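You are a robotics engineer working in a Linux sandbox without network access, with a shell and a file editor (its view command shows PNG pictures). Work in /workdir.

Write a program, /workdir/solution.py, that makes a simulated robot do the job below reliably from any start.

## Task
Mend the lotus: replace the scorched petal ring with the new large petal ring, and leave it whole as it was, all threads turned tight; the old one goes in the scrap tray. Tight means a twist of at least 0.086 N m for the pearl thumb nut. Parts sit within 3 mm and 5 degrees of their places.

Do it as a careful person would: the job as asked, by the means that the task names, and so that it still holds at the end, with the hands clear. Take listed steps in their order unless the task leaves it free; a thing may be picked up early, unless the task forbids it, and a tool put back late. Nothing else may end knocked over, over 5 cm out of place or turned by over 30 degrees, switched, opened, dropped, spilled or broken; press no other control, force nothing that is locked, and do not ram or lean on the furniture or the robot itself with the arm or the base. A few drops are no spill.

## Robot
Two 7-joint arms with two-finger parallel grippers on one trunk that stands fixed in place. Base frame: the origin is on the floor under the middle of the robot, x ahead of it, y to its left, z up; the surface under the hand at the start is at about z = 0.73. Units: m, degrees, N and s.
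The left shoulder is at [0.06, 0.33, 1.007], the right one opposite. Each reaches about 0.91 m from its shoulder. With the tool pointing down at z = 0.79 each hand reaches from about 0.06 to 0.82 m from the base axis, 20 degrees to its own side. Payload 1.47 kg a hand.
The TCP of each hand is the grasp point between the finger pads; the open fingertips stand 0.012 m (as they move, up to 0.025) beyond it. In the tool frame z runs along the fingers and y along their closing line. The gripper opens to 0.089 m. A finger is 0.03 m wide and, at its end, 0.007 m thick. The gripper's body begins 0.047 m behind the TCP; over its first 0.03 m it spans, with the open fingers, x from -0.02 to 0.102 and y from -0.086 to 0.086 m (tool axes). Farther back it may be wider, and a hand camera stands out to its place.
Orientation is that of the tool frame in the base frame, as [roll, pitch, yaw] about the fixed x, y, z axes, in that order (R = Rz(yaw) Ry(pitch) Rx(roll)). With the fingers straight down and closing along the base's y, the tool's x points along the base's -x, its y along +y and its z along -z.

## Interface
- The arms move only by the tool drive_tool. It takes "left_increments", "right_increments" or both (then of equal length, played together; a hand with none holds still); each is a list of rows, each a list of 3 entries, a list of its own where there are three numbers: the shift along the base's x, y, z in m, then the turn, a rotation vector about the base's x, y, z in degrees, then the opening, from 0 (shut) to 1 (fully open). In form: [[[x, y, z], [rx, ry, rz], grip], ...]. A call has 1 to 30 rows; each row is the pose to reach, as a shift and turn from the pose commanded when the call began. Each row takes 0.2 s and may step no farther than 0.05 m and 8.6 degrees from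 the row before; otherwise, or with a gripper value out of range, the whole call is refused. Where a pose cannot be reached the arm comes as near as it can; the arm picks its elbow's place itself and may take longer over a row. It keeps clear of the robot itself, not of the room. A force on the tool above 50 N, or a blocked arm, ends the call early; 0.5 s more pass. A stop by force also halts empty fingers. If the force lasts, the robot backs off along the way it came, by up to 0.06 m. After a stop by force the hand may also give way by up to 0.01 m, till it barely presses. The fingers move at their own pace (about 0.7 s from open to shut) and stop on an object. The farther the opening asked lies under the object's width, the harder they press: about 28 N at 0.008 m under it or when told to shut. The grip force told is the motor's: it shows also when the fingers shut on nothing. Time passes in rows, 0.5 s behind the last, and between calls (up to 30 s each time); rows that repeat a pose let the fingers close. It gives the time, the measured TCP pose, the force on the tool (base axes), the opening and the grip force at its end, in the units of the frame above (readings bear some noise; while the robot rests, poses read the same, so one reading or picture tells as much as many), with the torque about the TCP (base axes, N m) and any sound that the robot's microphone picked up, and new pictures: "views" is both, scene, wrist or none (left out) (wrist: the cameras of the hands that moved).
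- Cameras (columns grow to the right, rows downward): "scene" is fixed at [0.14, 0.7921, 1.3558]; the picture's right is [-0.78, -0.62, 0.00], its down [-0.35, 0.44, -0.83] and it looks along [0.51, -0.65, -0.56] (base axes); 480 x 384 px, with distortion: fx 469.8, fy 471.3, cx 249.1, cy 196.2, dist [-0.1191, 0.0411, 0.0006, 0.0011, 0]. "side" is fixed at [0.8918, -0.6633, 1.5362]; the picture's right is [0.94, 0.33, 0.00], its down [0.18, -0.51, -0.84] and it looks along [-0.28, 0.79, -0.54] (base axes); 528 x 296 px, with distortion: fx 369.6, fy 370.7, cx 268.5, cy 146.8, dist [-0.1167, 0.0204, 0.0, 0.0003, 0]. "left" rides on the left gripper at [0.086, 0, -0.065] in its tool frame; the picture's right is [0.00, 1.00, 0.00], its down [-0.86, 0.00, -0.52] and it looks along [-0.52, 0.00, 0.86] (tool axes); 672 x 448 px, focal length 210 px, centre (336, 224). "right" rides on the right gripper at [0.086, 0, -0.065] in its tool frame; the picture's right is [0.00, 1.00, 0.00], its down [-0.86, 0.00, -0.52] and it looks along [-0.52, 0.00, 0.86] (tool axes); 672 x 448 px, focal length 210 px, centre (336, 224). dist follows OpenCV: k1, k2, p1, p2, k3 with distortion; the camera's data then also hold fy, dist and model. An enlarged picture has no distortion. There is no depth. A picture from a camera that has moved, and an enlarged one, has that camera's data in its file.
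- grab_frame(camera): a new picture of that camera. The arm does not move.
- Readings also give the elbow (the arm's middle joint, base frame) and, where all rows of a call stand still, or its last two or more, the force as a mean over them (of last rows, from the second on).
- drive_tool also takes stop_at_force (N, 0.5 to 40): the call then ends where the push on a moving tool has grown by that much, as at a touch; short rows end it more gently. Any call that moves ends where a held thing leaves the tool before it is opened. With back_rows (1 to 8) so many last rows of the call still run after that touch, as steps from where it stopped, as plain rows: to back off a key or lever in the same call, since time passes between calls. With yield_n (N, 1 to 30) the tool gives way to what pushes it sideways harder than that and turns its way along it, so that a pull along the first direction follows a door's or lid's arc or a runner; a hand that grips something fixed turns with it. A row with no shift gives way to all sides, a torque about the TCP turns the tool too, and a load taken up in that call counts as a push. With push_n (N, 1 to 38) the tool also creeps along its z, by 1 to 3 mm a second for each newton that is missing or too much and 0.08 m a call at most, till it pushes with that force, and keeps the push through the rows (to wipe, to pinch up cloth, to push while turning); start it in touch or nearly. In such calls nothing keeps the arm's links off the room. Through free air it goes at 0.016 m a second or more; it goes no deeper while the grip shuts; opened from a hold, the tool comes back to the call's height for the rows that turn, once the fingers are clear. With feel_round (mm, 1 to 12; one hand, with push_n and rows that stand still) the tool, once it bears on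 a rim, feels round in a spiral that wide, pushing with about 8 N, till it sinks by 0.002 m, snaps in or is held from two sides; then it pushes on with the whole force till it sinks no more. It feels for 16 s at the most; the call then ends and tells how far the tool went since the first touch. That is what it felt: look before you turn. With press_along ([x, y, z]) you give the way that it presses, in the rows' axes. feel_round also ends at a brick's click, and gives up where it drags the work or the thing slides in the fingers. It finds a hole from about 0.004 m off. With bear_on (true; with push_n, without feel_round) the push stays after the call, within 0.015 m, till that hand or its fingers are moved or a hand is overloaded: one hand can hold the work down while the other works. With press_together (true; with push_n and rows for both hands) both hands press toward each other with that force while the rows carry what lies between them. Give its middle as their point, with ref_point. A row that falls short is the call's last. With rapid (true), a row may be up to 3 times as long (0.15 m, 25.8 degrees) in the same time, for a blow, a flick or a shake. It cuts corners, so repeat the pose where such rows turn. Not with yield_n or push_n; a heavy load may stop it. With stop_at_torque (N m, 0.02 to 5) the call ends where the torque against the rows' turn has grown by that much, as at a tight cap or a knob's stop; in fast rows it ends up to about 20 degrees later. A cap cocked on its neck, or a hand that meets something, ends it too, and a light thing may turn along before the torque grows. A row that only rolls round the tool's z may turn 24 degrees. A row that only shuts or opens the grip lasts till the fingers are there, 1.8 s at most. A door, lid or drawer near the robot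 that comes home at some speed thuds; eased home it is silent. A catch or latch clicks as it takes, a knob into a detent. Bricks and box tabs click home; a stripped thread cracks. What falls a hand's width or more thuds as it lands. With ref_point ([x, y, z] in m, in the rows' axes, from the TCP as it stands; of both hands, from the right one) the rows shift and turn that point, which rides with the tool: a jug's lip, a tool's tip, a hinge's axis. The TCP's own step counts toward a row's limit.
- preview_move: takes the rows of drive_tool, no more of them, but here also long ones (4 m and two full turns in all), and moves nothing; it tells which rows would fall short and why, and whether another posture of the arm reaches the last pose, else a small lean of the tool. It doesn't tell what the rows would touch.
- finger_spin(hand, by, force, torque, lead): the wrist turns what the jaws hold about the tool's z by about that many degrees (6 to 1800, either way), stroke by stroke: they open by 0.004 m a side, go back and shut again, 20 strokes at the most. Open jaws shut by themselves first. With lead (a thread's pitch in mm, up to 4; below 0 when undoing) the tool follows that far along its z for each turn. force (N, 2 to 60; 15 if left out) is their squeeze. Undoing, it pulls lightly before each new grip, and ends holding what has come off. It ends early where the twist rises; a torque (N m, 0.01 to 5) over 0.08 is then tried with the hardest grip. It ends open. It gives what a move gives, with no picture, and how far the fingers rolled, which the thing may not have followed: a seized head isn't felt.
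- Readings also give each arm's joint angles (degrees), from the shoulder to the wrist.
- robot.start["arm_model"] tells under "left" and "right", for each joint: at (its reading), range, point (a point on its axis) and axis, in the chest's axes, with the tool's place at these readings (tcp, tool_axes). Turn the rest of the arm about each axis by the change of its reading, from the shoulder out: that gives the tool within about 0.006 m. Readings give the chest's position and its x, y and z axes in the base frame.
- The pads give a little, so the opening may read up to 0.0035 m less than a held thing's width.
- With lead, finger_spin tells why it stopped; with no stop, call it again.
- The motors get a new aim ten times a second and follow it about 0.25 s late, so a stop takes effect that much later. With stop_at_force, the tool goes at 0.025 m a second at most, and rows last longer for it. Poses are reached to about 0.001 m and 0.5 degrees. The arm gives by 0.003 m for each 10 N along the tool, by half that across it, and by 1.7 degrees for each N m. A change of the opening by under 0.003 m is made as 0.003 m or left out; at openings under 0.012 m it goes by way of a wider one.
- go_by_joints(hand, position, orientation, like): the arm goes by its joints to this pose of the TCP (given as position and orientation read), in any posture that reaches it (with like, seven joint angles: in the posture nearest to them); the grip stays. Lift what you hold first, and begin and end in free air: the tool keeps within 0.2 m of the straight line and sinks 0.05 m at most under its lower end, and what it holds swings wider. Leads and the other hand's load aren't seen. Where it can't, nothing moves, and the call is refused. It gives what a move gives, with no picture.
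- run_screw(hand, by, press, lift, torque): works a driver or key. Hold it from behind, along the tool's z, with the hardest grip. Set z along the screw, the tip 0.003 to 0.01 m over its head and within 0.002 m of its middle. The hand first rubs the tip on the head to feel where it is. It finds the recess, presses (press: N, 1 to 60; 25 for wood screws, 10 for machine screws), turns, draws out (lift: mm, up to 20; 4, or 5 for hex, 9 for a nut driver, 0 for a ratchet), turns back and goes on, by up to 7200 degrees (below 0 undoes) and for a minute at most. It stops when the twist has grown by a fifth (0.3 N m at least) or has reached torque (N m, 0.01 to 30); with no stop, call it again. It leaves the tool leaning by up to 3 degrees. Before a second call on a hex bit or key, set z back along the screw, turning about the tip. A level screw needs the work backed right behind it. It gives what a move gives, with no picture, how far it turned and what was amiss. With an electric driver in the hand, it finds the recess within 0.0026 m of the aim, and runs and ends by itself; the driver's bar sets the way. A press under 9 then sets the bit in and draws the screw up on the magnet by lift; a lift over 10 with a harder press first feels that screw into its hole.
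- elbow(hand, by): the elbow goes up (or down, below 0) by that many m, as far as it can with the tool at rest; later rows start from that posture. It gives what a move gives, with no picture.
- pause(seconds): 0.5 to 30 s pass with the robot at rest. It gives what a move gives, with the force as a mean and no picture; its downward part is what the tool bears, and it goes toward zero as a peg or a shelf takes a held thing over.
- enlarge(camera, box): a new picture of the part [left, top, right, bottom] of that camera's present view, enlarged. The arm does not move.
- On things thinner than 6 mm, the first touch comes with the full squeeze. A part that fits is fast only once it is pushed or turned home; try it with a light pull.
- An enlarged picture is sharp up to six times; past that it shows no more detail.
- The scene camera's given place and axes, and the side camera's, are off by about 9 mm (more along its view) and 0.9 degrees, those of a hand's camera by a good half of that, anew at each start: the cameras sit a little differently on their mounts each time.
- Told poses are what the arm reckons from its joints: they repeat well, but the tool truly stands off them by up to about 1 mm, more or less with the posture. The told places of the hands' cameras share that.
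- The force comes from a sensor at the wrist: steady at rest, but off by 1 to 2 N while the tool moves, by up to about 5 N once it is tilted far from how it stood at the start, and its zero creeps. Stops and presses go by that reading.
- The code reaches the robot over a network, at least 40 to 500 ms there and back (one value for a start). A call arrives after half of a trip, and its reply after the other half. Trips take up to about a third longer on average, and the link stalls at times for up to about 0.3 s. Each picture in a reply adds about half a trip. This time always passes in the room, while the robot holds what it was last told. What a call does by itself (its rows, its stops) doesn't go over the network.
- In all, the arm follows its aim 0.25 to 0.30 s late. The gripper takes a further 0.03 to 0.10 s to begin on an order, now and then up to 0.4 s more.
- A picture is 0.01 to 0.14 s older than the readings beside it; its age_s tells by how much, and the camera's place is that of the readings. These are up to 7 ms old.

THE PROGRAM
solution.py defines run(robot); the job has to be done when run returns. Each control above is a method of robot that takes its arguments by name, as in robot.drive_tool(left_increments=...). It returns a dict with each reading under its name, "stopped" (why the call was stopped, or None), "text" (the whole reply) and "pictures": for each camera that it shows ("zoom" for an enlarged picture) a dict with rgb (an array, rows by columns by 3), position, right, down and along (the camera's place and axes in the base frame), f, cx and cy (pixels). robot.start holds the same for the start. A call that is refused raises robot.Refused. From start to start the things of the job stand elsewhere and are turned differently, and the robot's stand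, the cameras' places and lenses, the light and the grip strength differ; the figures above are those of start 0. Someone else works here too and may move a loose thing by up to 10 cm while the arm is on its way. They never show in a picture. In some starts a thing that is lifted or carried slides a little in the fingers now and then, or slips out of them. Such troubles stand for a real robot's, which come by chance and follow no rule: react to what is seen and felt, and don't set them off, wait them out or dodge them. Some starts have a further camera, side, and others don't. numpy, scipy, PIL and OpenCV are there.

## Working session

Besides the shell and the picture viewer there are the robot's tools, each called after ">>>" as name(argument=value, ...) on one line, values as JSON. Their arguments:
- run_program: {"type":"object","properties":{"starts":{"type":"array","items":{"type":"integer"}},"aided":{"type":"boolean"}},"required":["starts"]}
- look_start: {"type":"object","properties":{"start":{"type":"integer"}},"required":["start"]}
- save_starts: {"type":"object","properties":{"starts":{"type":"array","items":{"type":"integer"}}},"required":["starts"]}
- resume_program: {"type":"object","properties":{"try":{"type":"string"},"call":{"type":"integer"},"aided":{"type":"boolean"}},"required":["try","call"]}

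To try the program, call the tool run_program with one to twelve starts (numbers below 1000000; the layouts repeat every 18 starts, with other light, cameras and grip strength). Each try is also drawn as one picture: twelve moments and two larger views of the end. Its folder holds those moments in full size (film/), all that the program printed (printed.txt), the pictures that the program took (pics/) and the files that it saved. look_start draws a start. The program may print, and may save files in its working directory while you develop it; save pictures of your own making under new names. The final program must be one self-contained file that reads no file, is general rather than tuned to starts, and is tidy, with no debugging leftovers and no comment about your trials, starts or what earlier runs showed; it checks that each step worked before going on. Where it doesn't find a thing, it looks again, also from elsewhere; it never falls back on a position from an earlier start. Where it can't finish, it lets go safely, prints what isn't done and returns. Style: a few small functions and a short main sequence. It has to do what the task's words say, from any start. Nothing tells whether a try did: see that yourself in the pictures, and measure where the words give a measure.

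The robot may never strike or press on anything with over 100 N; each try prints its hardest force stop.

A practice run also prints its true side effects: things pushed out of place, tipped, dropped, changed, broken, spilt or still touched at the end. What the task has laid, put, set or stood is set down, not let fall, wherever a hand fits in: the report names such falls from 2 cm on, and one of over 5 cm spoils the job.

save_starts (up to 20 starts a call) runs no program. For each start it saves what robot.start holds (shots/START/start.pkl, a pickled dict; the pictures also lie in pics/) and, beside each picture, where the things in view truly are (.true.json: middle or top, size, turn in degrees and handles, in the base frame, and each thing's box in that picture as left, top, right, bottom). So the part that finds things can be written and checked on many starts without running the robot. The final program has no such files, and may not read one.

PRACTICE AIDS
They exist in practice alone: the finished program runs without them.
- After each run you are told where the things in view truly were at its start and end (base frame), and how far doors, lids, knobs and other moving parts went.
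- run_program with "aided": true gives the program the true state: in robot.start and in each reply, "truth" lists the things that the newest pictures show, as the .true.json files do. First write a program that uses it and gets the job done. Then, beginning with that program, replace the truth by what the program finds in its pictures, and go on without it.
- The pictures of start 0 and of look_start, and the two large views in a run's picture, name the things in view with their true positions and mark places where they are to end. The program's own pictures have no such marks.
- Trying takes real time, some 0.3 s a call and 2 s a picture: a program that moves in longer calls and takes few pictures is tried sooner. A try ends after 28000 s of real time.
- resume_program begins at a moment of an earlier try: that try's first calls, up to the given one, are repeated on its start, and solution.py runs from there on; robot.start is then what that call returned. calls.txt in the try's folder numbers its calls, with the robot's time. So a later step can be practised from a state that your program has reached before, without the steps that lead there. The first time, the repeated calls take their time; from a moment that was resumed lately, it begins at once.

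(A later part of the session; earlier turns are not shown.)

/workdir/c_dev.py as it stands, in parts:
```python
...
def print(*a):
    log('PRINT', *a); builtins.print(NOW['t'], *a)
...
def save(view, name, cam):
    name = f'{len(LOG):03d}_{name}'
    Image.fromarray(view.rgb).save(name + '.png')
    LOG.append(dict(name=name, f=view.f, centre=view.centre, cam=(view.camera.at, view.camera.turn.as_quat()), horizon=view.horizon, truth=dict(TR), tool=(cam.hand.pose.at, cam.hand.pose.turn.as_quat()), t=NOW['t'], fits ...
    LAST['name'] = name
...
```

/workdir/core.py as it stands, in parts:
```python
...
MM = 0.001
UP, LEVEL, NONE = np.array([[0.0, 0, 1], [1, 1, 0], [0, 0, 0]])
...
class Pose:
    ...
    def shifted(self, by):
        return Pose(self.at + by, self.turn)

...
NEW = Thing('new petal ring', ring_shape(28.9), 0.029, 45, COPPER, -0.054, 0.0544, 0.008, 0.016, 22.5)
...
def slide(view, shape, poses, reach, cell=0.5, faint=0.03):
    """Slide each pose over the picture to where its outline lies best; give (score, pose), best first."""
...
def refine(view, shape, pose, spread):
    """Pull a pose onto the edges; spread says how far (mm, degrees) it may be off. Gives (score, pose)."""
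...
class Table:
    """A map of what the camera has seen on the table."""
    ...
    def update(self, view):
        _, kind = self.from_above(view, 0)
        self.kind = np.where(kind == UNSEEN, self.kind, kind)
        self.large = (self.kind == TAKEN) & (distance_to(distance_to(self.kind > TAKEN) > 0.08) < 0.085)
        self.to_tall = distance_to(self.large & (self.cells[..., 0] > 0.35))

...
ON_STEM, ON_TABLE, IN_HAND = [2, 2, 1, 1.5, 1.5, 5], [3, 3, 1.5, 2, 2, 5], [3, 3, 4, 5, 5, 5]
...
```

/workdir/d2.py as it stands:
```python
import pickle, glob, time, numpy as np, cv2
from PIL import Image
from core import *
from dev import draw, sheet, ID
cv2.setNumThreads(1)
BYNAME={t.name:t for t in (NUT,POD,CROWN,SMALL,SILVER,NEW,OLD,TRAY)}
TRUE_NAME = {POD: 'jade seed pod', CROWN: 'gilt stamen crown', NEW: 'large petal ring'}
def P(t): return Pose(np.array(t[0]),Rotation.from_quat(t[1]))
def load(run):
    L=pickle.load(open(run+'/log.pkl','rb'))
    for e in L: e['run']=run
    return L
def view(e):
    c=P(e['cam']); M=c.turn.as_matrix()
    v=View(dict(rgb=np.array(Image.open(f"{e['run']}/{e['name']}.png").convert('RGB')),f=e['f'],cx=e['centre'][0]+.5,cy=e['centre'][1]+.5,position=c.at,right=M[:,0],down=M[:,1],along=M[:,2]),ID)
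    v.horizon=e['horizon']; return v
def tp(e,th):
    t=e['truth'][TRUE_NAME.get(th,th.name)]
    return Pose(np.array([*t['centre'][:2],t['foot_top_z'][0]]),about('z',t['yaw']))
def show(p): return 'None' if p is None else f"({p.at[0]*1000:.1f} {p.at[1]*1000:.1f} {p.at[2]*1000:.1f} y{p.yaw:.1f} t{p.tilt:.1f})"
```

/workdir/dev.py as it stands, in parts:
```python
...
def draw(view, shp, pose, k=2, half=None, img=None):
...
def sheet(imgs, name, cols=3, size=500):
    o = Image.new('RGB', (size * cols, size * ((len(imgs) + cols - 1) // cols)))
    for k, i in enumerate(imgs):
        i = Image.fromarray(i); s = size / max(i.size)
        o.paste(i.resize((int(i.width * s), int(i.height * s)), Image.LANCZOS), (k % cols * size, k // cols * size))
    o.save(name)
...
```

>>> run_program(starts=[1,4,14,20,21,23,25,26,27,29,30,31], aided=true)

```text
start 1: the program ran to its end; ended at 465 s after 252 calls; force stops 0; side effects: none; picture: runs/016_start1/film.png
truly, at the start (base frame, m): large petal ring middle [0.592, 0.103, 0.739], turned -9.0 degrees; silver petal ring middle [0.698, 0.08, 0.804], turned -67.0 degrees; small petal ring middle [0.698, 0.08, 0.813], turned -90.0 degrees; gilt stamen crown middle [0.698, 0.08, 0.822], turned -67.0 degrees; jade seed pod middle [0.698, 0.08, 0.831], turned -90.0 degrees; pearl thumb nut middle [0.698, 0.08, 0.851], turned -90.0 degrees; scorched petal ring middle [0.698, 0.08, 0.795], turned -90.0 degrees; scrap dish top [0.665, -0.042, 0.734], turned -79.0 degrees
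truly, at the end (base frame, m): large petal ring middle [0.593, 0.101, 0.739], turned 22.0 degrees; silver petal ring middle [0.698, 0.08, 0.804], turned -67.0 degrees; small petal ring middle [0.698, 0.08, 0.813], turned -90.0 degrees; gilt stamen crown middle [0.698, 0.08, 0.822], turned -67.0 degrees; jade seed pod middle [0.631, 0.089, 0.74], turned -166.0 degrees; pearl thumb nut middle [0.543, 0.02, 0.741], turned 120.0 degrees; scorched petal ring middle [0.698, 0.08, 0.795], turned -90.0 degrees; scrap dish top [0.665, -0.042, 0.734], turned -79.0 degrees; scrap tray middle [0.665, -0.042, 0.742], turned -79.0 degrees
191.5 the seed pod slipped out of the fingers; trying again
214.5 the fingers met something on the way to the seed pod; trying again
237.8 the fingers met something on the way to the seed pod; trying again
266.0 the fingers met something on the way to the seed pod; trying again
290.2 the fingers met something on the way to the seed pod; trying again
324.1 the fingers met something on the way to the seed pod; trying again
347.6 the fingers met something on the way to the seed pod; trying again
375.6 the fingers met something on the way to the seed pod; trying again
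399.9 the fingers met something on the way to the seed pod; trying again
433.6 the fingers met something on the way to the seed pod; trying again
456.8 the fingers met something on the way to the seed pod; trying again
456.8 The lotus is not mended: could not clear the seed pod: the fingers met something on the way to the seed pod

start 4: the program ran to its end; ended at 742 s after 439 calls; force stops 0; side effects: none; picture: runs/016_start4/film.png
truly, at the start (base frame, m): large petal ring middle [0.588, 0.265, 0.741], turned -158.0 degrees; silver petal ring middle [0.598, 0.08, 0.804], turned -67.0 degrees; small petal ring middle [0.598, 0.08, 0.813], turned -90.0 degrees; gilt stamen crown middle [0.598, 0.08, 0.822], turned -67.0 degrees; jade seed pod middle [0.598, 0.08, 0.831], turned -90.0 degrees; pearl thumb nut middle [0.598, 0.08, 0.851], turned -90.0 degrees; scorched petal ring middle [0.598, 0.08, 0.795], turned -90.0 degrees; scrap dish top [0.699, 0.036, 0.734], turned 174.0 degrees; long roller middle [0.575, -0.241, 0.761], turned -180.0 degrees; short roller middle [0.647, -0.23, 0.761], turned -180.0 degrees
truly, at the end (base frame, m): large petal ring middle [0.598, 0.08, 0.795], turned -180.0 degrees; silver petal ring middle [0.598, 0.08, 0.804], turned -67.0 degrees; small petal ring middle [0.598, 0.08, 0.813], turned -90.0 degrees; gilt stamen crown middle [0.598, 0.08, 0.822], turned -67.0 degrees; jade seed pod middle [0.598, 0.08, 0.831], turned -90.0 degrees; pearl thumb nut middle [0.598, 0.08, 0.851], turned 56.0 degrees; scorched petal ring middle [0.7, 0.036, 0.743], turned -97.0 degrees; scrap dish top [0.699, 0.036, 0.734], turned 174.0 degrees; long roller middle [0.575, -0.241, 0.761], turned -180.0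 degrees; scrap tray middle [0.699, 0.036, 0.742], turned 174.0 degrees; roller rest middle [0.61, -0.24, 0.746], turned -90.0 degrees; short roller middle [0.647, -0.23, 0.761], turned -180.0 degrees
530.7 the pearl thumb nut slipped out of the fingers; it may have moved the part below
734.0 The lotus is mended, and the scorched ring lies in the scrap tray.

start 14: the program ran to its end; ended at 676 s after 420 calls; force stops 0; side effects: none; picture: runs/016_start14/film.png
truly, at the start (base frame, m): large petal ring middle [0.635, 0.291, 0.741], turned -41.0 degrees; silver petal ring middle [0.648, 0.13, 0.804], turned -67.0 degrees; small petal ring middle [0.648, 0.13, 0.813], turned -90.0 degrees; gilt stamen crown middle [0.648, 0.13, 0.822], turned -67.0 degrees; jade seed pod middle [0.648, 0.13, 0.831], turned -90.0 degrees; pearl thumb nut middle [0.648, 0.13, 0.851], turned -90.0 degrees; scorched petal ring middle [0.648, 0.13, 0.795], turned -90.0 degrees; scrap dish top [0.783, 0.216, 0.736], turned -5.0 degrees; long roller middle [0.625, -0.191, 0.761], turned -180.0 degrees; index card middle [0.26, 0.67, 0.926], turned 0.0 degrees
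truly, at the end (base frame, m): large petal ring middle [0.648, 0.13, 0.795], turned -45.0 degrees; silver petal ring middle [0.648, 0.13, 0.804], turned -68.0 degrees; small petal ring middle [0.648, 0.13, 0.813], turned -91.0 degrees; gilt stamen crown middle [0.648, 0.13, 0.822], turned -68.0 degrees; jade seed pod middle [0.648, 0.13, 0.831], turned -90.0 degrees; pearl thumb nut middle [0.648, 0.13, 0.851], turned 161.0 degrees; scorched petal ring middle [0.78, 0.219, 0.745], turned -98.0 degrees; scrap dish top [0.783, 0.216, 0.736], turned -5.0 degrees; scrap tray middle [0.783, 0.216, 0.744], turned -5.0 degrees; long roller middle [0.625, -0.191, 0.761], turned -180.0 degrees
326.6 the new petal ring sits askew in the fingers; trying again
669.4 The lotus is mended, and the scorched ring lies in the scrap tray.

start 20: the program ran to its end; ended at 700 s after 430 calls; force stops 0; side effects: none; picture: runs/016_start20/film.png
truly, at the start (base frame, m): large petal ring middle [0.766, 0.169, 0.741], turned -164.0 degrees; silver petal ring middle [0.648, 0.08, 0.804], turned -67.0 degrees; small petal ring middle [0.648, 0.08, 0.813], turned -90.0 degrees; gilt stamen crown middle [0.648, 0.08, 0.822], turned -67.0 degrees; jade seed pod middle [0.648, 0.08, 0.831], turned -90.0 degrees; pearl thumb nut middle [0.648, 0.08, 0.851], turned -90.0 degrees; scorched petal ring middle [0.648, 0.08, 0.795], turned -90.0 degrees; scrap dish top [0.577, -0.038, 0.734], turned -69.0 degrees; scrap tray middle [0.577, -0.038, 0.742], turned -69.0 degrees; long roller middle [0.625, -0.241, 0.761], turned -180.0 degrees; short roller middle [0.697, -0.23, 0.761], turned -180.0 degrees; roller rest middle [0.66, -0.24, 0.746], turned -90.0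 degrees
truly, at the end (base frame, m): large petal ring middle [0.648, 0.08, 0.795], turned 0.0 degrees; silver petal ring middle [0.648, 0.08, 0.804], turned -68.0 degrees; small petal ring middle [0.648, 0.08, 0.813], turned -90.0 degrees; gilt stamen crown middle [0.648, 0.08, 0.822], turned -68.0 degrees; jade seed pod middle [0.648, 0.08, 0.831], turned -89.0 degrees; pearl thumb nut middle [0.648, 0.08, 0.851], turned 152.0 degrees; scorched petal ring middle [0.578, -0.038, 0.743], turned -97.0 degrees; scrap dish top [0.577, -0.038, 0.734], turned -69.0 degrees; scrap tray middle [0.577, -0.038, 0.742], turned -69.0 degrees; long roller middle [0.625, -0.241, 0.761], turned -180.0 degrees
392.2 the silver petal ring is no longer where it was; trying again
691.4 The lotus is mended, and the scorched ring lies in the scrap tray.

start 21: the program ran to its end; ended at 754 s after 437 calls; force stops 0; side effects: none; picture: runs/016_start21/film.png
truly, at the start (base frame, m): large petal ring middle [0.68, 0.299, 0.741], turned -130.0 degrees; silver petal ring middle [0.648, 0.13, 0.804], turned -67.0 degrees; small petal ring middle [0.648, 0.13, 0.813], turned -90.0 degrees; gilt stamen crown middle [0.648, 0.13, 0.822], turned -67.0 degrees; jade seed pod middle [0.648, 0.13, 0.831], turned -90.0 degrees; pearl thumb nut middle [0.648, 0.13, 0.851], turned -90.0 degrees; scorched petal ring middle [0.648, 0.13, 0.795], turned -90.0 degrees; scrap dish top [0.767, 0.104, 0.734], turned 148.0 degrees; long roller middle [0.625, -0.191, 0.761], turned -180.0 degrees
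truly, at the end (base frame, m): large petal ring middle [0.648, 0.13, 0.795], turned -135.0 degrees; silver petal ring middle [0.648, 0.13, 0.804], turned -68.0 degrees; small petal ring middle [0.648, 0.13, 0.813], turned -90.0 degrees; gilt stamen crown middle [0.648, 0.13, 0.822], turned -70.0 degrees; jade seed pod middle [0.648, 0.13, 0.831], turned -126.0 degrees; pearl thumb nut middle [0.648, 0.13, 0.851], turned 167.0 degrees; scorched petal ring middle [0.767, 0.103, 0.743], turned -98.0 degrees; scrap dish top [0.767, 0.104, 0.734], turned 148.0 degrees; scrap tray middle [0.767, 0.104, 0.742], turned 148.0 degrees; long roller middle [0.625, -0.191, 0.761], turned -180.0 degrees
746.3 The lotus is mended, and the scorched ring lies in the scrap tray.

start 23: the program ran to its end; ended at 729 s after 389 calls; force stops 0; side effects: none; picture: runs/016_start23/film.png
truly, at the start (base frame, m): large petal ring middle [0.622, 0.213, 0.741], turned -22.0 degrees; silver petal ring middle [0.648, 0.08, 0.804], turned -67.0 degrees; small petal ring middle [0.648, 0.08, 0.813], turned -90.0 degrees; gilt stamen crown middle [0.648, 0.08, 0.822], turned -67.0 degrees; jade seed pod middle [0.648, 0.08, 0.831], turned -90.0 degrees; pearl thumb nut middle [0.648, 0.08, 0.851], turned -90.0 degrees; scorched petal ring middle [0.648, 0.08, 0.795], turned -90.0 degrees; scrap dish top [0.694, -0.072, 0.734], turned -94.0 degrees; long roller middle [0.625, -0.241, 0.761], turned -180.0 degrees
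truly, at the end (base frame, m): large petal ring middle [0.648, 0.08, 0.795], turned -135.0 degrees; silver petal ring middle [0.648, 0.08, 0.804], turned -68.0 degrees; small petal ring middle [0.648, 0.079, 0.813], turned -90.0 degrees; gilt stamen crown middle [0.648, 0.08, 0.822], turned -68.0 degrees; jade seed pod middle [0.648, 0.08, 0.831], turned -91.0 degrees; pearl thumb nut middle [0.648, 0.08, 0.851], turned 142.0 degrees; scorched petal ring middle [0.696, -0.072, 0.743], turned -128.0 degrees; scrap dish top [0.694, -0.072, 0.734], turned -94.0 degrees; long roller middle [0.625, -0.241, 0.761], turned -180.0 degrees
721.6 The lotus is mended, and the scorched ring lies in the scrap tray.

start 25: the program ran to its end; ended at 706 s after 429 calls; force stops 0; side effects: none; picture: runs/016_start25/film.png
truly, at the start (base frame, m): large petal ring middle [0.524, 0.281, 0.741], turned 83.0 degrees; silver petal ring middle [0.548, 0.13, 0.804], turned -67.0 degrees; small petal ring middle [0.548, 0.13, 0.813], turned -90.0 degrees; gilt stamen crown middle [0.548, 0.13, 0.822], turned -67.0 degrees; jade seed pod middle [0.548, 0.13, 0.831], turned -90.0 degrees; pearl thumb nut middle [0.548, 0.13, 0.851], turned -90.0 degrees; scorched petal ring middle [0.548, 0.13, 0.795], turned -90.0 degrees; scrap dish top [0.495, -0.004, 0.734], turned -54.0 degrees; scrap tray middle [0.495, -0.004, 0.742], turned -54.0 degrees; long roller middle [0.525, -0.191, 0.761], turned -180.0 degrees; short roller middle [0.597, -0.18, 0.761], turned -180.0 degrees; roller rest middle [0.56, -0.19, 0.746], turned -90.0 degrees
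truly, at the end (base frame, m): large petal ring middle [0.548, 0.13, 0.795], turned 90.0 degrees; silver petal ring middle [0.548, 0.13, 0.804], turned -67.0 degrees; small petal ring middle [0.548, 0.13, 0.813], turned -90.0 degrees; gilt stamen crown middle [0.548, 0.13, 0.822], turned -67.0 degrees; jade seed pod middle [0.548, 0.13, 0.831], turned -90.0 degrees; pearl thumb nut middle [0.548, 0.13, 0.851], turned 150.0 degrees; scorched petal ring middle [0.494, -0.004, 0.743], turned -113.0 degrees; scrap dish top [0.495, -0.004, 0.734], turned -54.0 degrees; long roller middle [0.525, -0.191, 0.761], turned -180.0 degrees; scrap tray middle [0.495, -0.004, 0.742], turned -54.0 degrees; roller rest middle [0.56, -0.19, 0.746], turned -90.0 degrees; short roller middle [0.597, -0.18, 0.761], turned -180.0 degrees; lotus leaflet middle [0.868, 0.191, 0.863], turned -91.0 degrees
698.6 The lotus is mended, and the scorched ring lies in the scrap tray.

start 26: the program ran to its end; ended at 796 s after 399 calls; force stops 0; side effects: none; picture: runs/016_start26/film.png
truly, at the start (base frame, m): large petal ring middle [0.607, 0.254, 0.741], turned 22.0 degrees; silver petal ring middle [0.548, 0.08, 0.804], turned -67.0 degrees; small petal ring middle [0.548, 0.08, 0.813], turned -90.0 degrees; gilt stamen crown middle [0.548, 0.08, 0.822], turned -67.0 degrees; jade seed pod middle [0.548, 0.08, 0.831], turned -90.0 degrees; pearl thumb nut middle [0.548, 0.08, 0.851], turned -90.0 degrees; scorched petal ring middle [0.548, 0.08, 0.795], turned -90.0 degrees; scrap dish top [0.466, -0.036, 0.734], turned -95.0 degrees; scrap tray middle [0.466, -0.036, 0.742], turned -95.0 degrees; long roller middle [0.525, -0.241, 0.761], turned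 -180.0 degrees; short roller middle [0.597, -0.23, 0.761], turned -180.0 degrees; roller rest middle [0.56, -0.24, 0.746], turned -90.0 degrees
truly, at the end (base frame, m): large petal ring middle [0.548, 0.08, 0.795], turned 0.0 degrees; silver petal ring middle [0.548, 0.08, 0.804], turned -68.0 degrees; small petal ring middle [0.548, 0.08, 0.813], turned -90.0 degrees; gilt stamen crown middle [0.548, 0.08, 0.822], turned -68.0 degrees; jade seed pod middle [0.548, 0.08, 0.831], turned -90.0 degrees; pearl thumb nut middle [0.548, 0.08, 0.851], turned -169.0 degrees; scorched petal ring middle [0.466, -0.037, 0.743], turned -98.0 degrees; scrap dish top [0.466, -0.036, 0.734], turned -95.0 degrees; long roller middle [0.525, -0.241, 0.761], turned -180.0 degrees; lotus leaflet middle [0.84, 0.167, 0.863], turned -88.0 degrees; short roller middle [0.597, -0.23, 0.761], turned -180.0 degrees; roller rest middle [0.56, -0.24, 0.746], turned -90.0 degrees; scrap tray middle [0.466, -0.036, 0.742], turned -95.0 degrees
786.2 The lotus is mended, and the scorched ring lies in the scrap tray.

start 27: the program ran to its end; ended at 708 s after 437 calls; force stops 0; side effects: none; picture: runs/016_start27/film.png
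truly, at the start (base frame, m): large petal ring middle [0.436, 0.133, 0.739], turned -58.0 degrees; silver petal ring middle [0.548, 0.13, 0.804], turned -67.0 degrees; small petal ring middle [0.548, 0.13, 0.813], turned -90.0 degrees; gilt stamen crown middle [0.548, 0.13, 0.822], turned -67.0 degrees; jade seed pod middle [0.548, 0.13, 0.831], turned -90.0 degrees; pearl thumb nut middle [0.548, 0.13, 0.851], turned -90.0 degrees; scorched petal ring middle [0.548, 0.13, 0.795], turned -90.0 degrees; scrap dish top [0.679, 0.116, 0.734], turned 113.0 degrees; long roller middle [0.525, -0.191, 0.761], turned -180.0 degrees; short roller middle [0.597, -0.18, 0.761], turned -180.0 degrees; roller rest middle [0.56, -0.19, 0.746], turned -90.0 degrees; bronze bearing middle [0.683, -0.12, 0.739], turned -90.0 degrees; white nylon saddle middle [0.683, -0.19, 0.749], turned -90.0 degrees
truly, at the end (base frame, m): large petal ring middle [0.548, 0.13, 0.795], turned -45.0 degrees; silver petal ring middle [0.548, 0.13, 0.804], turned -67.0 degrees; small petal ring middle [0.547, 0.13, 0.813], turned -90.0 degrees; gilt stamen crown middle [0.548, 0.13, 0.822], turned -53.0 degrees; jade seed pod middle [0.548, 0.13, 0.831], turned -90.0 degrees; pearl thumb nut middle [0.548, 0.13, 0.851], turned 135.0 degrees; scorched petal ring middle [0.677, 0.115, 0.743], turned -83.0 degrees; scrap dish top [0.679, 0.116, 0.734], turned 113.0 degrees; scrap tray middle [0.679, 0.116, 0.742], turned 113.0 degrees; long roller middle [0.525, -0.191, 0.761], turned -180.0 degrees; roller rest middle [0.56, -0.19, 0.746], turned -90.0 degrees; short roller middle [0.597, -0.18, 0.761], turned -180.0 degrees; lotus leaflet middle [0.875, 0.149, 0.863], turned -88.0 degrees
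700.4 The lotus is mended, and the scorched ring lies in the scrap tray.

start 29: the program ran to its end; ended at 708 s after 421 calls; force stops 0; side effects: none; picture: runs/016_start29/film.png
truly, at the start (base frame, m): large petal ring middle [0.777, 0.113, 0.739], turned 151.0 degrees; silver petal ring middle [0.648, 0.13, 0.804], turned -67.0 degrees; small petal ring middle [0.648, 0.13, 0.813], turned -90.0 degrees; gilt stamen crown middle [0.648, 0.13, 0.822], turned -67.0 degrees; jade seed pod middle [0.648, 0.13, 0.831], turned -90.0 degrees; pearl thumb nut middle [0.648, 0.13, 0.851], turned -90.0 degrees; scorched petal ring middle [0.648, 0.13, 0.795], turned -90.0 degrees; scrap dish top [0.542, 0.032, 0.734], turned -106.0 degrees; scrap tray middle [0.542, 0.032, 0.742], turned -106.0 degrees; long roller middle [0.625, -0.191, 0.761], turned -180.0 degrees
truly, at the end (base frame, m): large petal ring middle [0.648, 0.13, 0.795], turned 45.0 degrees; silver petal ring middle [0.648, 0.13, 0.804], turned -23.0 degrees; small petal ring middle [0.648, 0.13, 0.813], turned -91.0 degrees; gilt stamen crown middle [0.648, 0.13, 0.822], turned -83.0 degrees; jade seed pod middle [0.648, 0.13, 0.831], turned -90.0 degrees; pearl thumb nut middle [0.648, 0.13, 0.851], turned 111.0 degrees; scorched petal ring middle [0.541, 0.032, 0.743], turned -98.0 degrees; scrap dish top [0.542, 0.032, 0.734], turned -106.0 degrees; scrap tray middle [0.542, 0.032, 0.742], turned -106.0 degrees; long roller middle [0.625, -0.191, 0.761], turned -180.0 degrees
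284.7 the silver petal ring did not come to rest where it should; trying again
699.7 The lotus is mended, and the scorched ring lies in the scrap tray.

start 30: the program ran to its end; ended at 676 s after 396 calls; force stops 0; side effects: none; picture: runs/016_start30/film.png
truly, at the start (base frame, m): large petal ring middle [0.642, 0.389, 0.741], turned 131.0 degrees; silver petal ring middle [0.598, 0.18, 0.804], turned -67.0 degrees; small petal ring middle [0.598, 0.18, 0.813], turned -90.0 degrees; gilt stamen crown middle [0.598, 0.18, 0.822], turned -67.0 degrees; jade seed pod middle [0.598, 0.18, 0.831], turned -90.0 degrees; pearl thumb nut middle [0.598, 0.18, 0.851], turned -90.0 degrees; scorched petal ring middle [0.598, 0.18, 0.795], turned -90.0 degrees; scrap dish top [0.708, 0.061, 0.734], turned -110.0 degrees; long roller middle [0.575, -0.141, 0.761], turned -180.0 degrees; short roller middle [0.647, -0.13, 0.761], turned -180.0 degrees; roller rest middle [0.61, -0.14, 0.746], turned -90.0 degrees; index card middle [0.21, 0.72, 0.926], turned 0.0 degrees; scrap tray middle [0.708, 0.061, 0.742], turned -110.0 degrees; bronze bearing middle [0.733, -0.07, 0.739], turned -90.0 degrees; white nylon saddle middle [0.733, -0.14, 0.749], turned -90.0 degrees; black pressure block middle [0.733, -0.21, 0.739], turned -90.0 degrees
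truly, at the end (base frame, m): large petal ring middle [0.598, 0.18, 0.795], turned 90.0 degrees; silver petal ring middle [0.598, 0.18, 0.804], turned -68.0 degrees; small petal ring middle [0.598, 0.18, 0.813], turned -90.0 degrees; gilt stamen crown middle [0.598, 0.18, 0.822], turned -83.0 degrees; jade seed pod middle [0.598, 0.18, 0.831], turned -90.0 degrees; pearl thumb nut middle [0.598, 0.18, 0.851], turned 159.0 degrees; scorched petal ring middle [0.709, 0.061, 0.743], turned -113.0 degrees; scrap dish top [0.708, 0.061, 0.734], turned -110.0 degrees; scrap tray middle [0.708, 0.061, 0.742], turned -110.0 degrees; long roller middle [0.575, -0.141, 0.761], turned -180.0 degrees
668.7 The lotus is mended, and the scorched ring lies in the scrap tray.

start 31: the program ran to its end; ended at 756 s after 444 calls; force stops 0; side effects: none; picture: runs/016_start31/film.png
truly, at the start (base frame, m): large petal ring middle [0.68, 0.264, 0.741], turned 141.0 degrees; silver petal ring middle [0.598, 0.08, 0.804], turned -67.0 degrees; small petal ring middle [0.598, 0.08, 0.813], turned -90.0 degrees; gilt stamen crown middle [0.598, 0.08, 0.822], turned -67.0 degrees; jade seed pod middle [0.598, 0.08, 0.831], turned -90.0 degrees; pearl thumb nut middle [0.598, 0.08, 0.851], turned -90.0 degrees; scorched petal ring middle [0.598, 0.08, 0.795], turned -90.0 degrees; scrap dish top [0.656, -0.049, 0.734], turned -72.0 degrees; index card middle [0.21, 0.62, 0.926], turned 0.0 degrees; long roller middle [0.575, -0.241, 0.761], turned -180.0 degrees
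truly, at the end (base frame, m): large petal ring middle [0.598, 0.08, 0.795], turned 135.0 degrees; silver petal ring middle [0.598, 0.08, 0.804], turned -68.0 degrees; small petal ring middle [0.598, 0.08, 0.813], turned -90.0 degrees; gilt stamen crown middle [0.598, 0.08, 0.822], turned -68.0 degrees; jade seed pod middle [0.598, 0.08, 0.831], turned -55.0 degrees; pearl thumb nut middle [0.598, 0.08, 0.851], turned 148.0 degrees; scorched petal ring middle [0.656, -0.05, 0.743], turned -98.0 degrees; scrap dish top [0.656, -0.049, 0.734], turned -72.0 degrees; long roller middle [0.575, -0.241, 0.761], turned -180.0 degrees; roller rest middle [0.61, -0.24, 0.746], turned -90.0 degrees; lotus leaflet middle [0.877, 0.177, 0.863], turned -102.0 degrees; short roller middle [0.647, -0.23, 0.761], turned -180.0 degrees; scrap tray middle [0.656, -0.049, 0.742], turned -72.0 degrees
492.6 the seed pod is no longer where it was; trying again
747.5 The lotus is mended, and the scorched ring lies in the scrap tray.
```

```bash
cd /workdir && sed -n '/^ 18[5-9]/,/^ 240/p' runs/016_start1/log.txt | cut -c1-170 | head -60; grep -E 'best|PRINT' runs/016_start1/log.txt | tail -32 | grep -v ' 920.0 ' | cut -c1-100
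```

```text
 185.9     . d 8 [0.6972 0.0797 0.8561] [179.8 -0.1 -162.1] [-0.4 -0.5 -0.3] 0.0317 0.0  
 187.9     . d 2 [0.6971 0.0798 0.8567] [179.8 -0.1 -162.2] [-0.5 -0.5 0.1] 0.0198 16.1  
 189.9     . d 6 [0.6978 0.0798 0.8864] [179.8 -0.1 -162.2] [-0.6 0.0 -0.5] 0.0198 16.4  
 189.9 > park
 189.9   best (500.0 88.0 920.0 y15.0 t180.0) twist 44 z [ 0.  0. -1.] awk 1 0.0s
 189.9 > survey
 191.5     . d 10 [0.6344 0.083 0.9199] [-179.7 -0.1 -160.1] [-0.1 -0.6 -0.2] 0.0173 0.1 [32, 33, -12, 80, 8, 68, -141] STOP stopped in row 5 (left hand): the held thing 
 191.5 PRINT the seed pod slipped out of the fingers; trying again
 191.5 > recover seed pod
 192.8     . d 2 [0.6346 0.0826 0.9199] [-179.7 -0.2 -160.1] [-0.4 -0.5 0.5] 0.0323 0.2  
 194.5     . d 5 [0.6308 0.0841 1.0793] [-179.7 -0.2 -160.1] [0.2 -0.3 -0.8] 0.0323 0.1  
 196.4 > clear seed pod
 196.4   best (634.6 82.9 920.0 y15.0 t180.0) twist 38 z [ 0.  0. -1.] awk 0 0.0s
 196.4 > survey
 199.5     . d 12 [0.635 0.0819 0.92] [-179.8 0.0 -165.0] [-0.2 -0.6 0.1] 0.0323 0.1 [22, 33, 1, 79, 0, 68, -142] 
 199.5   wide 017_wide
 199.5   see 018 seed pod OK 0.58 (623.8 97.0 740.6 y-73.9 t89.4) ERR -2.7 -0.7 14.6 yaw -17.9 truetilt 90 n=190 2.0s
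 199.5 > pick_up seed pod
 199.5   best (623.8 97.0 920.0 y15.0 t180.0) twist 37 z [ 0.  0. -1.] awk 0 0.0s
 199.5 > survey
 204.1     . d 3 [0.6246 0.0975 0.9196] [-179.8 -0.1 -164.8] [-0.4 -0.5 0.3] 0.0323 0.0  
 204.1   wide 019_wide
 204.1   best (624.2 89.8 759.0 y121.1 t160.0) twist 144 z [ 0.18 -0.29 -0.94] awk 11 0.1s
 205.9     . d 2 [0.6247 0.0973 0.9196] [-179.8 -0.1 -164.8] [-0.6 -0.3 0.2] 0.0323 0.0  
 210.8     . d 21 [0.6248 0.0893 0.7897] [-179.8 -19.9 -58.7] [-0.8 -0.4 0.4] 0.0323 0.1 [28, 33, -7, 108, 35, 28, -66] 
 210.8   see 020 seed pod OK 0.75 (626.6 96.0 740.3 y-74.0 t90.2) ERR 0.0 -1.7 14.3 yaw 18.0 truetilt 90 n=9 0.6s
 212.5     . d 1 [0.6271 0.0887 0.7897] [-179.8 -19.9 -59.3] [-0.8 -0.7 0.1] 0.0323 0.0  
 214.5     . d 7 [0.6263 0.0887 0.769] [179.9 -20.0 -59.1] [-1.3 -0.2 0.6] 0.0323 0.1  TOUCH
 214.5 PRINT the fingers met something on the way to the seed pod; trying again
 214.5 > recover seed pod
 217.2     . d 9 [0.6268 0.0885 1.0804] [180.0 -19.9 -59.1] [-0.8 -0.5 0.0] 0.0323 0.0 [28, 15, -12, 85, 18, 66, -47] 
 220.2 > clear seed pod
 220.2   best (623.8 97.0 920.0 y15.0 t180.0) twist 37 z [ 0.  0. -1.] awk 0 0.0s
 220.2 > survey
 223.2     . d 11 [0.6239 0.0972 0.9202] [-179.7 -0.1 -165.0] [-0.4 -0.7 0.0] 0.0323 0.0 [21, 29, 2, 85, 0, 66, -142] 
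 223.2   wide 021_wide
 223.2   see 022 seed pod OK 0.58 (626.3 97.6 740.3 y-75.3 t90.7) ERR -2.4 -0.1 15.3 yaw 17.7 truetilt 90 n=190 2.0s
 223.2 > pick_up seed pod
 223.2   best (626.3 97.6 920.0 y15.0 t180.0) twist 37 z [ 0.  0. -1.] awk 0 0.0s
 223.2 > survey
 227.7     . d 3 [0.6259 0.0981 0.9204] [-179.7 -0.1 -165.1] [-0.5 -0.6 0.2] 0.0323 0.1  
 227.7   wide 023_wide
 227.7   best (626.5 90.4 758.3 y119.7 t160.0) twist 143 z [ 0.17 -0.3  -0.94] awk 11 0.0s
 229.3     . d 2 [0.6259 0.0981 0.9204] [-179.7 -0.1 -165.1] [-0.5 -0.5 0.0] 0.0323 0.0  
 234.3     . d 21 [0.6268 0.09 0.7889] [-179.9 -20.0 -60.4] [-1.2 -1.0 0.1] 0.0323 0.0 [26, 33, -6, 107, 34, 28, -67] 
 234.3   see 024 seed pod OK 0.62 (628.4 96.8 740.5 y-75.8 t90.5) ERR -0.4 -0.9 15.5 yaw 17.2 truetilt 90 n=9 0.6s
 236.0     . d 1 [0.6281 0.0896 0.7884] [-179.9 -19.9 -60.8] [-0.7 -0.8 0.3] 0.0323 0.0  
 237.8     . d 6 [0.6284 0.0899 0.77] [-179.9 -19.9 -60.9] [-1.0 -0.7 0.8] 0.0323 0.0  TOUCH
 237.8 PRINT the fingers met something on the way to the seed pod; trying again
 237.8 > recover seed pod
 240.5     . d 9 [0.628 0.0901 1.0808] [179.9 -20.1 -60.7] [-0.6 -0.8 0.0] 0.0323 0.0 [27, 16, -10, 84, 18, 67, -49] 
 256.3   best (630.1 91.1 759.1 y119.2 t160.0) twist 142 z [ 0.17 -0.3  -0.94] awk 11 0.0s
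 266.0 PRINT the fingers met something on the way to the seed pod; trying again
 282.2   best (628.2 89.2 757.5 y119.3 t160.0) twist 142 z [ 0.17 -0.3  -0.94] awk 11 0.0s
 290.2 PRINT the fingers met something on the way to the seed pod; trying again
 311.5   best (628.1 91.5 757.2 y119.3 t160.0) twist 142 z [ 0.17 -0.3  -0.94] awk 11 0.0s
 324.1 PRINT the fingers met something on the way to the seed pod; trying again
 337.3   best (626.5 90.6 758.2 y119.4 t160.0) twist 142 z [ 0.17 -0.3  -0.94] awk 11 0.0s
 347.6 PRINT the fingers met something on the way to the seed pod; trying again
 366.1   best (629.9 90.8 758.3 y119.1 t160.0) twist 142 z [ 0.17 -0.3  -0.94] awk 11 0.0s
 375.6 PRINT the fingers met something on the way to the seed pod; trying again
 391.9   best (628.1 89.2 757.4 y119.2 t160.0) twist 142 z [ 0.17 -0.3  -0.94] awk 11 0.0s
 399.9 PRINT the fingers met something on the way to the seed pod; trying again
 421.1   best (628.0 91.7 757.2 y119.1 t160.0) twist 142 z [ 0.17 -0.3  -0.94] awk 11 0.0s
 433.6 PRINT the fingers met something on the way to the seed pod; trying again
 446.5   best (625.9 90.5 759.6 y119.1 t160.0) twist 142 z [ 0.17 -0.3  -0.94] awk 11 0.0s
 456.8 PRINT the fingers met something on the way to the seed pod; trying again
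 456.8 PRINT The lotus is not mended: could not clear the seed pod: the fingers met something on the
```

```bash
cd /workdir && cd runs/016_start1 && python -c "
from PIL import Image
a=Image.open('019_wide.png').crop((186,150,486,400)).resize((720,600),Image.LANCZOS); b=Image.open('020_close.png'); c=Image.open('018_close.png')
o=Image.new('RGB',(720+600,800)); o.paste(a,(0,0)); o.paste(b.resize((600,400)),(720,0)); o.paste(c.resize((600,400)),(720,400)); o.save('/workdir/v/e1.png')"
```

```text
(no output)
```

View /workdir/v/e1.png

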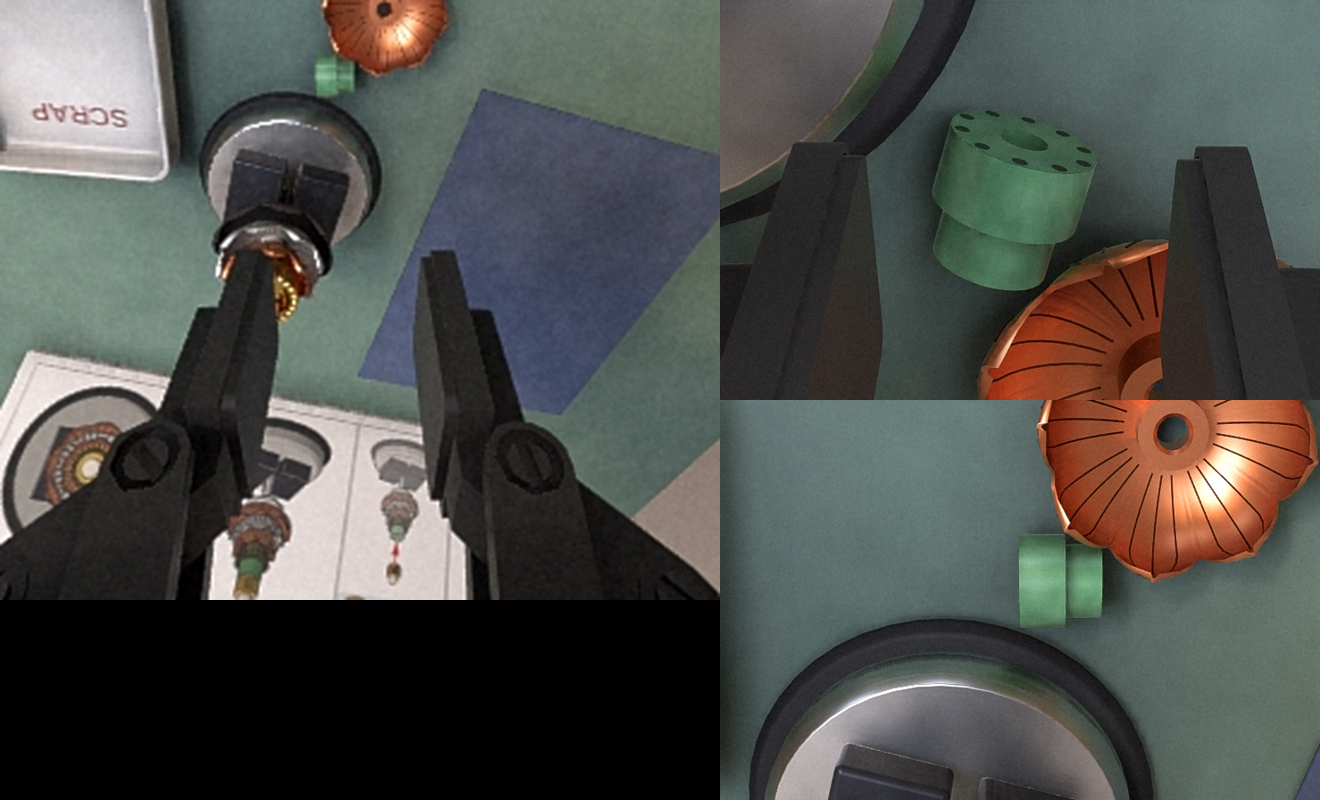

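```bash
cd /workdir && for n in 14 20 29 31; do echo == $n; grep -m1 -B7 'PRINT' runs/016_start$n/log.txt | cut -c1-150; grep -A12 -m1 PRINT runs/016_start$n/log.txt | grep ' see ' | head -3| cut -c1-150; done; echo; grep -A60 -m1 PRINT runs/016_start4/log.txt | grep -v '    \. ' | cut -c1-130 | head -30;  grep -B3 -m1 PRINT runs/016_start4/log.txt | cut -c1-150
```

```text
== 14
 320.6     . d 6 [0.6347 0.2912 0.7632] [-179.9 0.0 -153.3] [-0.3 0.1 -0.1] 0.0692 0.1  
 322.0     . d 2 [0.6347 0.2912 0.7636] [-179.9 0.0 -153.3] [-0.3 0.1 0.0] 0.0544 17.5  
 322.8     . d 1 [0.6345 0.2916 0.7746] [-179.9 0.0 -153.3] [-0.4 -0.2 -0.5] 0.0544 18.2  
 322.8 > put_on
 322.8 > over_stem
 326.6     . d 16 [0.6472 0.1296 0.8917] [-180.0 0.0 -157.7] [-0.5 0.1 -0.8] 0.0544 17.6 [44, 38, -35, 83, 23, 66, -152] 
 326.6   see 045 new petal ring NO 0.23 (648.8 132.4 865.6 y-0.3 t5.9) ERR 2.3 1.6 -0.4 yaw -0.3 truetilt 0 n=4 1.9s
 326.6 PRINT the new petal ring sits askew in the fingers; trying again
== 20
 385.6 > survey
 388.5     . d 2 [0.3881 0.0595 0.9199] [-179.9 -0.2 -179.9] [-0.3 -0.6 0.0] 0.066 0.0  
 388.5   wide 042_wide
 388.5   best (387.9 59.1 763.3 y-14.9 t180.0) twist 25 z [ 0. -0. -1.] awk 1 0.0s
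 390.4     . d 2 [0.3881 0.0595 0.9199] [-179.9 -0.2 -179.9] [-0.2 -0.3 0.0] 0.0593 0.0  
 392.2     . d 6 [0.3879 0.0588 0.793] [179.8 0.0 164.8] [-0.1 -0.5 0.2] 0.0593 0.0  
 392.2   see 043 silver petal ring NO 0.06 (398.7 53.4 733.2 y3.1 t0.9) ERR -31.2 -50.5 3.2 yaw -4.9 truetilt 0 n=9 1.0s
 392.2 PRINT the silver petal ring is no longer where it was; trying again
 402.4   see 045 silver petal ring NO 0.06 (406.3 80.3 749.2 y25.0 t179.9) ERR -30.8 -31.7 19.2 yaw 17.0 truetilt 0 n=22 1.2s
 402.4   see 046 silver petal ring OK 0.70 (436.1 111.2 727.8 y7.9 t0.4) ERR -0.8 -0.7 -2.2 yaw -0.1 truetilt 0 n=22 1.0s
== 29
 276.2     . d 10 [0.4984 0.2603 0.9194] [179.7 -0.1 -165.0] [-0.3 -0.2 0.4] 0.0446 18.4 [45, -2, -35, 127, -2, 55, -155] 
 276.2   wide 021_wide
 276.2 > set_down
 276.2   best (450.0 126.4 765.3 y90.0 t180.0) twist 118 z [ 0.  0. -1.] awk 8 0.1s
 281.7     . d 21 [0.4502 0.1265 0.8633] [180.0 -0.1 -90.1] [0.0 -0.1 1.3] 0.0446 17.9 [47, 3, -20, 132, 2, 45, -64] 
 283.5     . d 3 [0.451 0.1256 0.78] [-179.9 -0.2 -89.7] [-1.2 -0.1 8.3] 0.0446 15.8  
 284.7     . d 13 [0.4509 0.1257 0.78] [-179.9 -0.2 -89.7] [-0.3 -0.3 2.2] 0.0446 14.9 [51, 15, -23, 135, 11, 32, -70] TOUCH
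 284.7 PRINT the silver petal ring did not come to rest where it should; trying again
== 31
 484.5 > survey
 488.8     . d 2 [0.4636 0.1021 0.92] [-179.9 0.3 179.9] [0.1 0.9 -0.3] 0.0409 0.0  
 488.8   wide 060_wide
 488.8   best (463.6 102.2 764.1 y16.9 t180.0) twist 46 z [ 0.  0. -1.] awk 1 0.0s
 490.6     . d 2 [0.4636 0.1024 0.92] [-180.0 0.2 179.9] [0.2 0.6 0.0] 0.0335 0.3  
 492.6     . d 7 [0.4646 0.1025 0.7941] [179.8 0.0 -163.1] [-0.2 0.3 -0.2] 0.0335 0.0  
 492.6   see 061 seed pod NO 0.08 (473.0 110.1 732.4 y21.1 t0.7) ERR 31.1 -53.0 7.4 yaw 13.1 truetilt 51 n=9 0.6s
 492.6 PRINT the seed pod is no longer where it was; trying again
 499.9   see 063 seed pod NO 0.03 (463.2 100.4 741.0 y-112.0 t91.6) ERR 17.9 -71.0 16.0 yaw -12.0 truetilt 51 n=190 2.1s
 499.9   see 064 seed pod OK 0.58 (430.0 191.2 745.5 y16.5 t179.2) ERR -12.0 28.1 20.5 yaw 8.5 truetilt 51 n=190 2.1s

 530.7 PRINT the pearl thumb nut slipped out of the fingers; it may have moved the part below
 530.7 > recover pearl thumb nut
 536.0 > clear pearl thumb nut
 541.1   see 068 pearl thumb nut NO 0.61 (589.8 79.7 840.2 y-0.0 t0.7) ERR 53.6 53.6 110.2 yaw -136.0 truetilt 0 n=1 0.3s
 542.6   see 069 pearl thumb nut NO 0.61 (589.7 79.7 840.2 y0.0 t0.8) ERR 53.6 53.7 110.2 yaw -136.0 truetilt 0 n=4 0.5s
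 545.8   see 070 pearl thumb nut NO 0.61 (594.7 71.4 840.4 y-0.1 t0.7) ERR 58.6 45.3 110.4 yaw -136.1 truetilt 0 n=4 0.5s
 545.8   best (563.2 51.2 920.0 y-0.0 t180.0) twist 29 z [ 0.  0. -1.] awk 1 0.0s
 545.8 > survey
 549.8   wide 071_wide
 549.8   see 072 pearl thumb nut NO 0.29 (563.9 39.8 738.7 y53.4 t78.9) ERR 34.3 22.4 8.7 yaw -82.6 truetilt 0 n=182 2.1s
 549.8   see 073 pearl thumb nut OK 0.73 (535.4 26.6 731.0 y-0.0 t0.2) ERR -0.6 0.6 1.0 yaw -136.0 truetilt 0 n=182 1.8s
 549.8 > pick_up pearl thumb nut
 549.8   best (535.4 26.6 920.0 y-0.0 t180.0) twist 33 z [ 0.  0. -1.] awk 0 0.0s
 549.8 > survey
 556.6   wide 074_wide
 556.6   best (534.2 25.4 758.7 y45.0 t175.0) twist 78 z [ 0.06  0.06 -1.  ] awk 4 0.0s
 561.2   see 075 pearl thumb nut OK 0.78 (535.1 25.1 731.2 y-0.1 t0.1) ERR -0.9 -0.9 1.2 yaw -136.1 truetilt 0 n=3 0.5s
 566.9 > park
 566.9   best (464.0 98.0 920.0 y45.0 t180.0) twist 75 z [ 0.  0. -1.] awk 4 0.0s
 566.9 > survey
 569.8   wide 076_wide
 569.8 > set_down
 569.8   best (492.6 -6.8 757.7 y30.0 t175.0) twist 68 z [ 0.08  0.04 -1.  ] awk 3 0.0s
 577.7 > clear pearl thumb nut
 577.7   best (493.8 -6.3 920.0 y-0.0 t180.0) twist 38 z [ 0.  0. -1.] awk 0 0.0s
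 577.7 > survey
 580.6   wide 077_wide
 580.6   see 078 pearl thumb nut OK 0.71 (494.6 -5.2 730.7 y-0.0 t0.2) ERR 0.6 -0.2 0.7 yaw -121.0 truetilt 0 n=182 2.6s
 580.6 > mount seed pod
 588.2   see 079 seed pod OK 0.75 (598.1 79.9 822.8 y17.9 t0.1) ERR 0.1 -0.1 0.8 yaw -0.1 truetilt 0 n=5 0.6s
 527.8 > start_thread
 527.8 > over_stem
 530.7     . d 14 [0.5628 0.0511 0.9196] [179.8 -0.6 -174.7] [-0.1 0.2 0.0] 0.016 0.1 [36, 23, -8, 95, 4, 63, -148] STOP stopped in row 12 (left hand)
 530.7 PRINT the pearl thumb nut slipped out of the fingers; it may have moved the part below
```

```bash
cd /workdir && export OMP_NUM_THREADS=1 && cat > e8.py <<'E'
from d2 import *
e=load('runs/016_start14')[45]; v=view(e); p=P(e['fits'][0][1:]); print([(round(f[0],2),show(P(f[1:]))) for f in e['fits']],show(P(e['guess'])),show(tp(e,NEW)))
a=draw(v,NEW.shape,p,k=1); b=draw(v,NEW.shape,tp(e,NEW),k=1)
print(refine(v,NEW.shape,tp(e,NEW),IN_HAND)[0])
for s,q in slide(v,NEW.shape,[P(e['guess']).shifted(UP*r*MM) for r in (0,-2.5,-5,2.5)],0.006): print(round(s,2),show(q),[(round(x,2),show(y)) for x,y in [refine(v,NEW.shape,q,IN_HAND)]])
L=load('runs/016_start29'); T=Table()
for e in L[:22]:
    if 'wide' in e['name']: T.update(view(e))
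m=np.array([[0,0,0],[255,0,0],[0,0,255],[0,160,0]],np.uint8)[T.kind][100:340,120:340][::-1,::-1]
print({k:v['centre'] for k,v in L[21]['truth'].items() if 'pod' in k or 'nut' in k or 'crown' in k or 'ring' in k})
sheet([a,b,view(L[21]).rgb,m.copy()],'v/e1.png',2,672)
E
python e8.py | sed 's/np.float64//g'
```

```text
[((0.42), '(650.3 131.8 864.3 y-0.4 t0.7)'), ((0.23), '(648.8 132.4 865.6 y-0.3 t5.9)')] (647.7 129.9 860.4 y-0.3 t0.2) (647.0 130.0 866.0 y-45.0 t0.0)
0.2819555620911797
0.67 (652.6 132.4 862.9 y-0.3 t0.2) [((0.42), '(650.3 131.8 864.4 y0.0 t1.2)')]
0.65 (655.2 133.5 860.4 y-0.3 t0.2) [((0.27), '(653.1 132.7 861.4 y0.4 t2.7)')]
0.55 (655.9 133.8 857.9 y-0.3 t0.2) [((0.3), '(653.9 133.3 860.4 y-0.2 t1.0)')]
0.32 (656.0 133.8 855.4 y-0.3 t0.2) [((0.15), '(655.7 133.2 855.9 y0.3 t1.1)')]
{'large petal ring': [0.777, 0.113, 0.739], 'silver petal ring': [0.499, 0.261, 0.894], 'small petal ring': [0.457, -0.068, 0.739], 'gilt stamen crown': [0.423, 0.053, 0.739], 'jade seed pod': [0.451, 0.127, 0.739], 'pearl thumb nut': [0.518, 0.17, 0.741], 'scorched petal ring': [0.648, 0.13, 0.795], 'bronze bearing': [0.851, -0.12, 0.739]}
```

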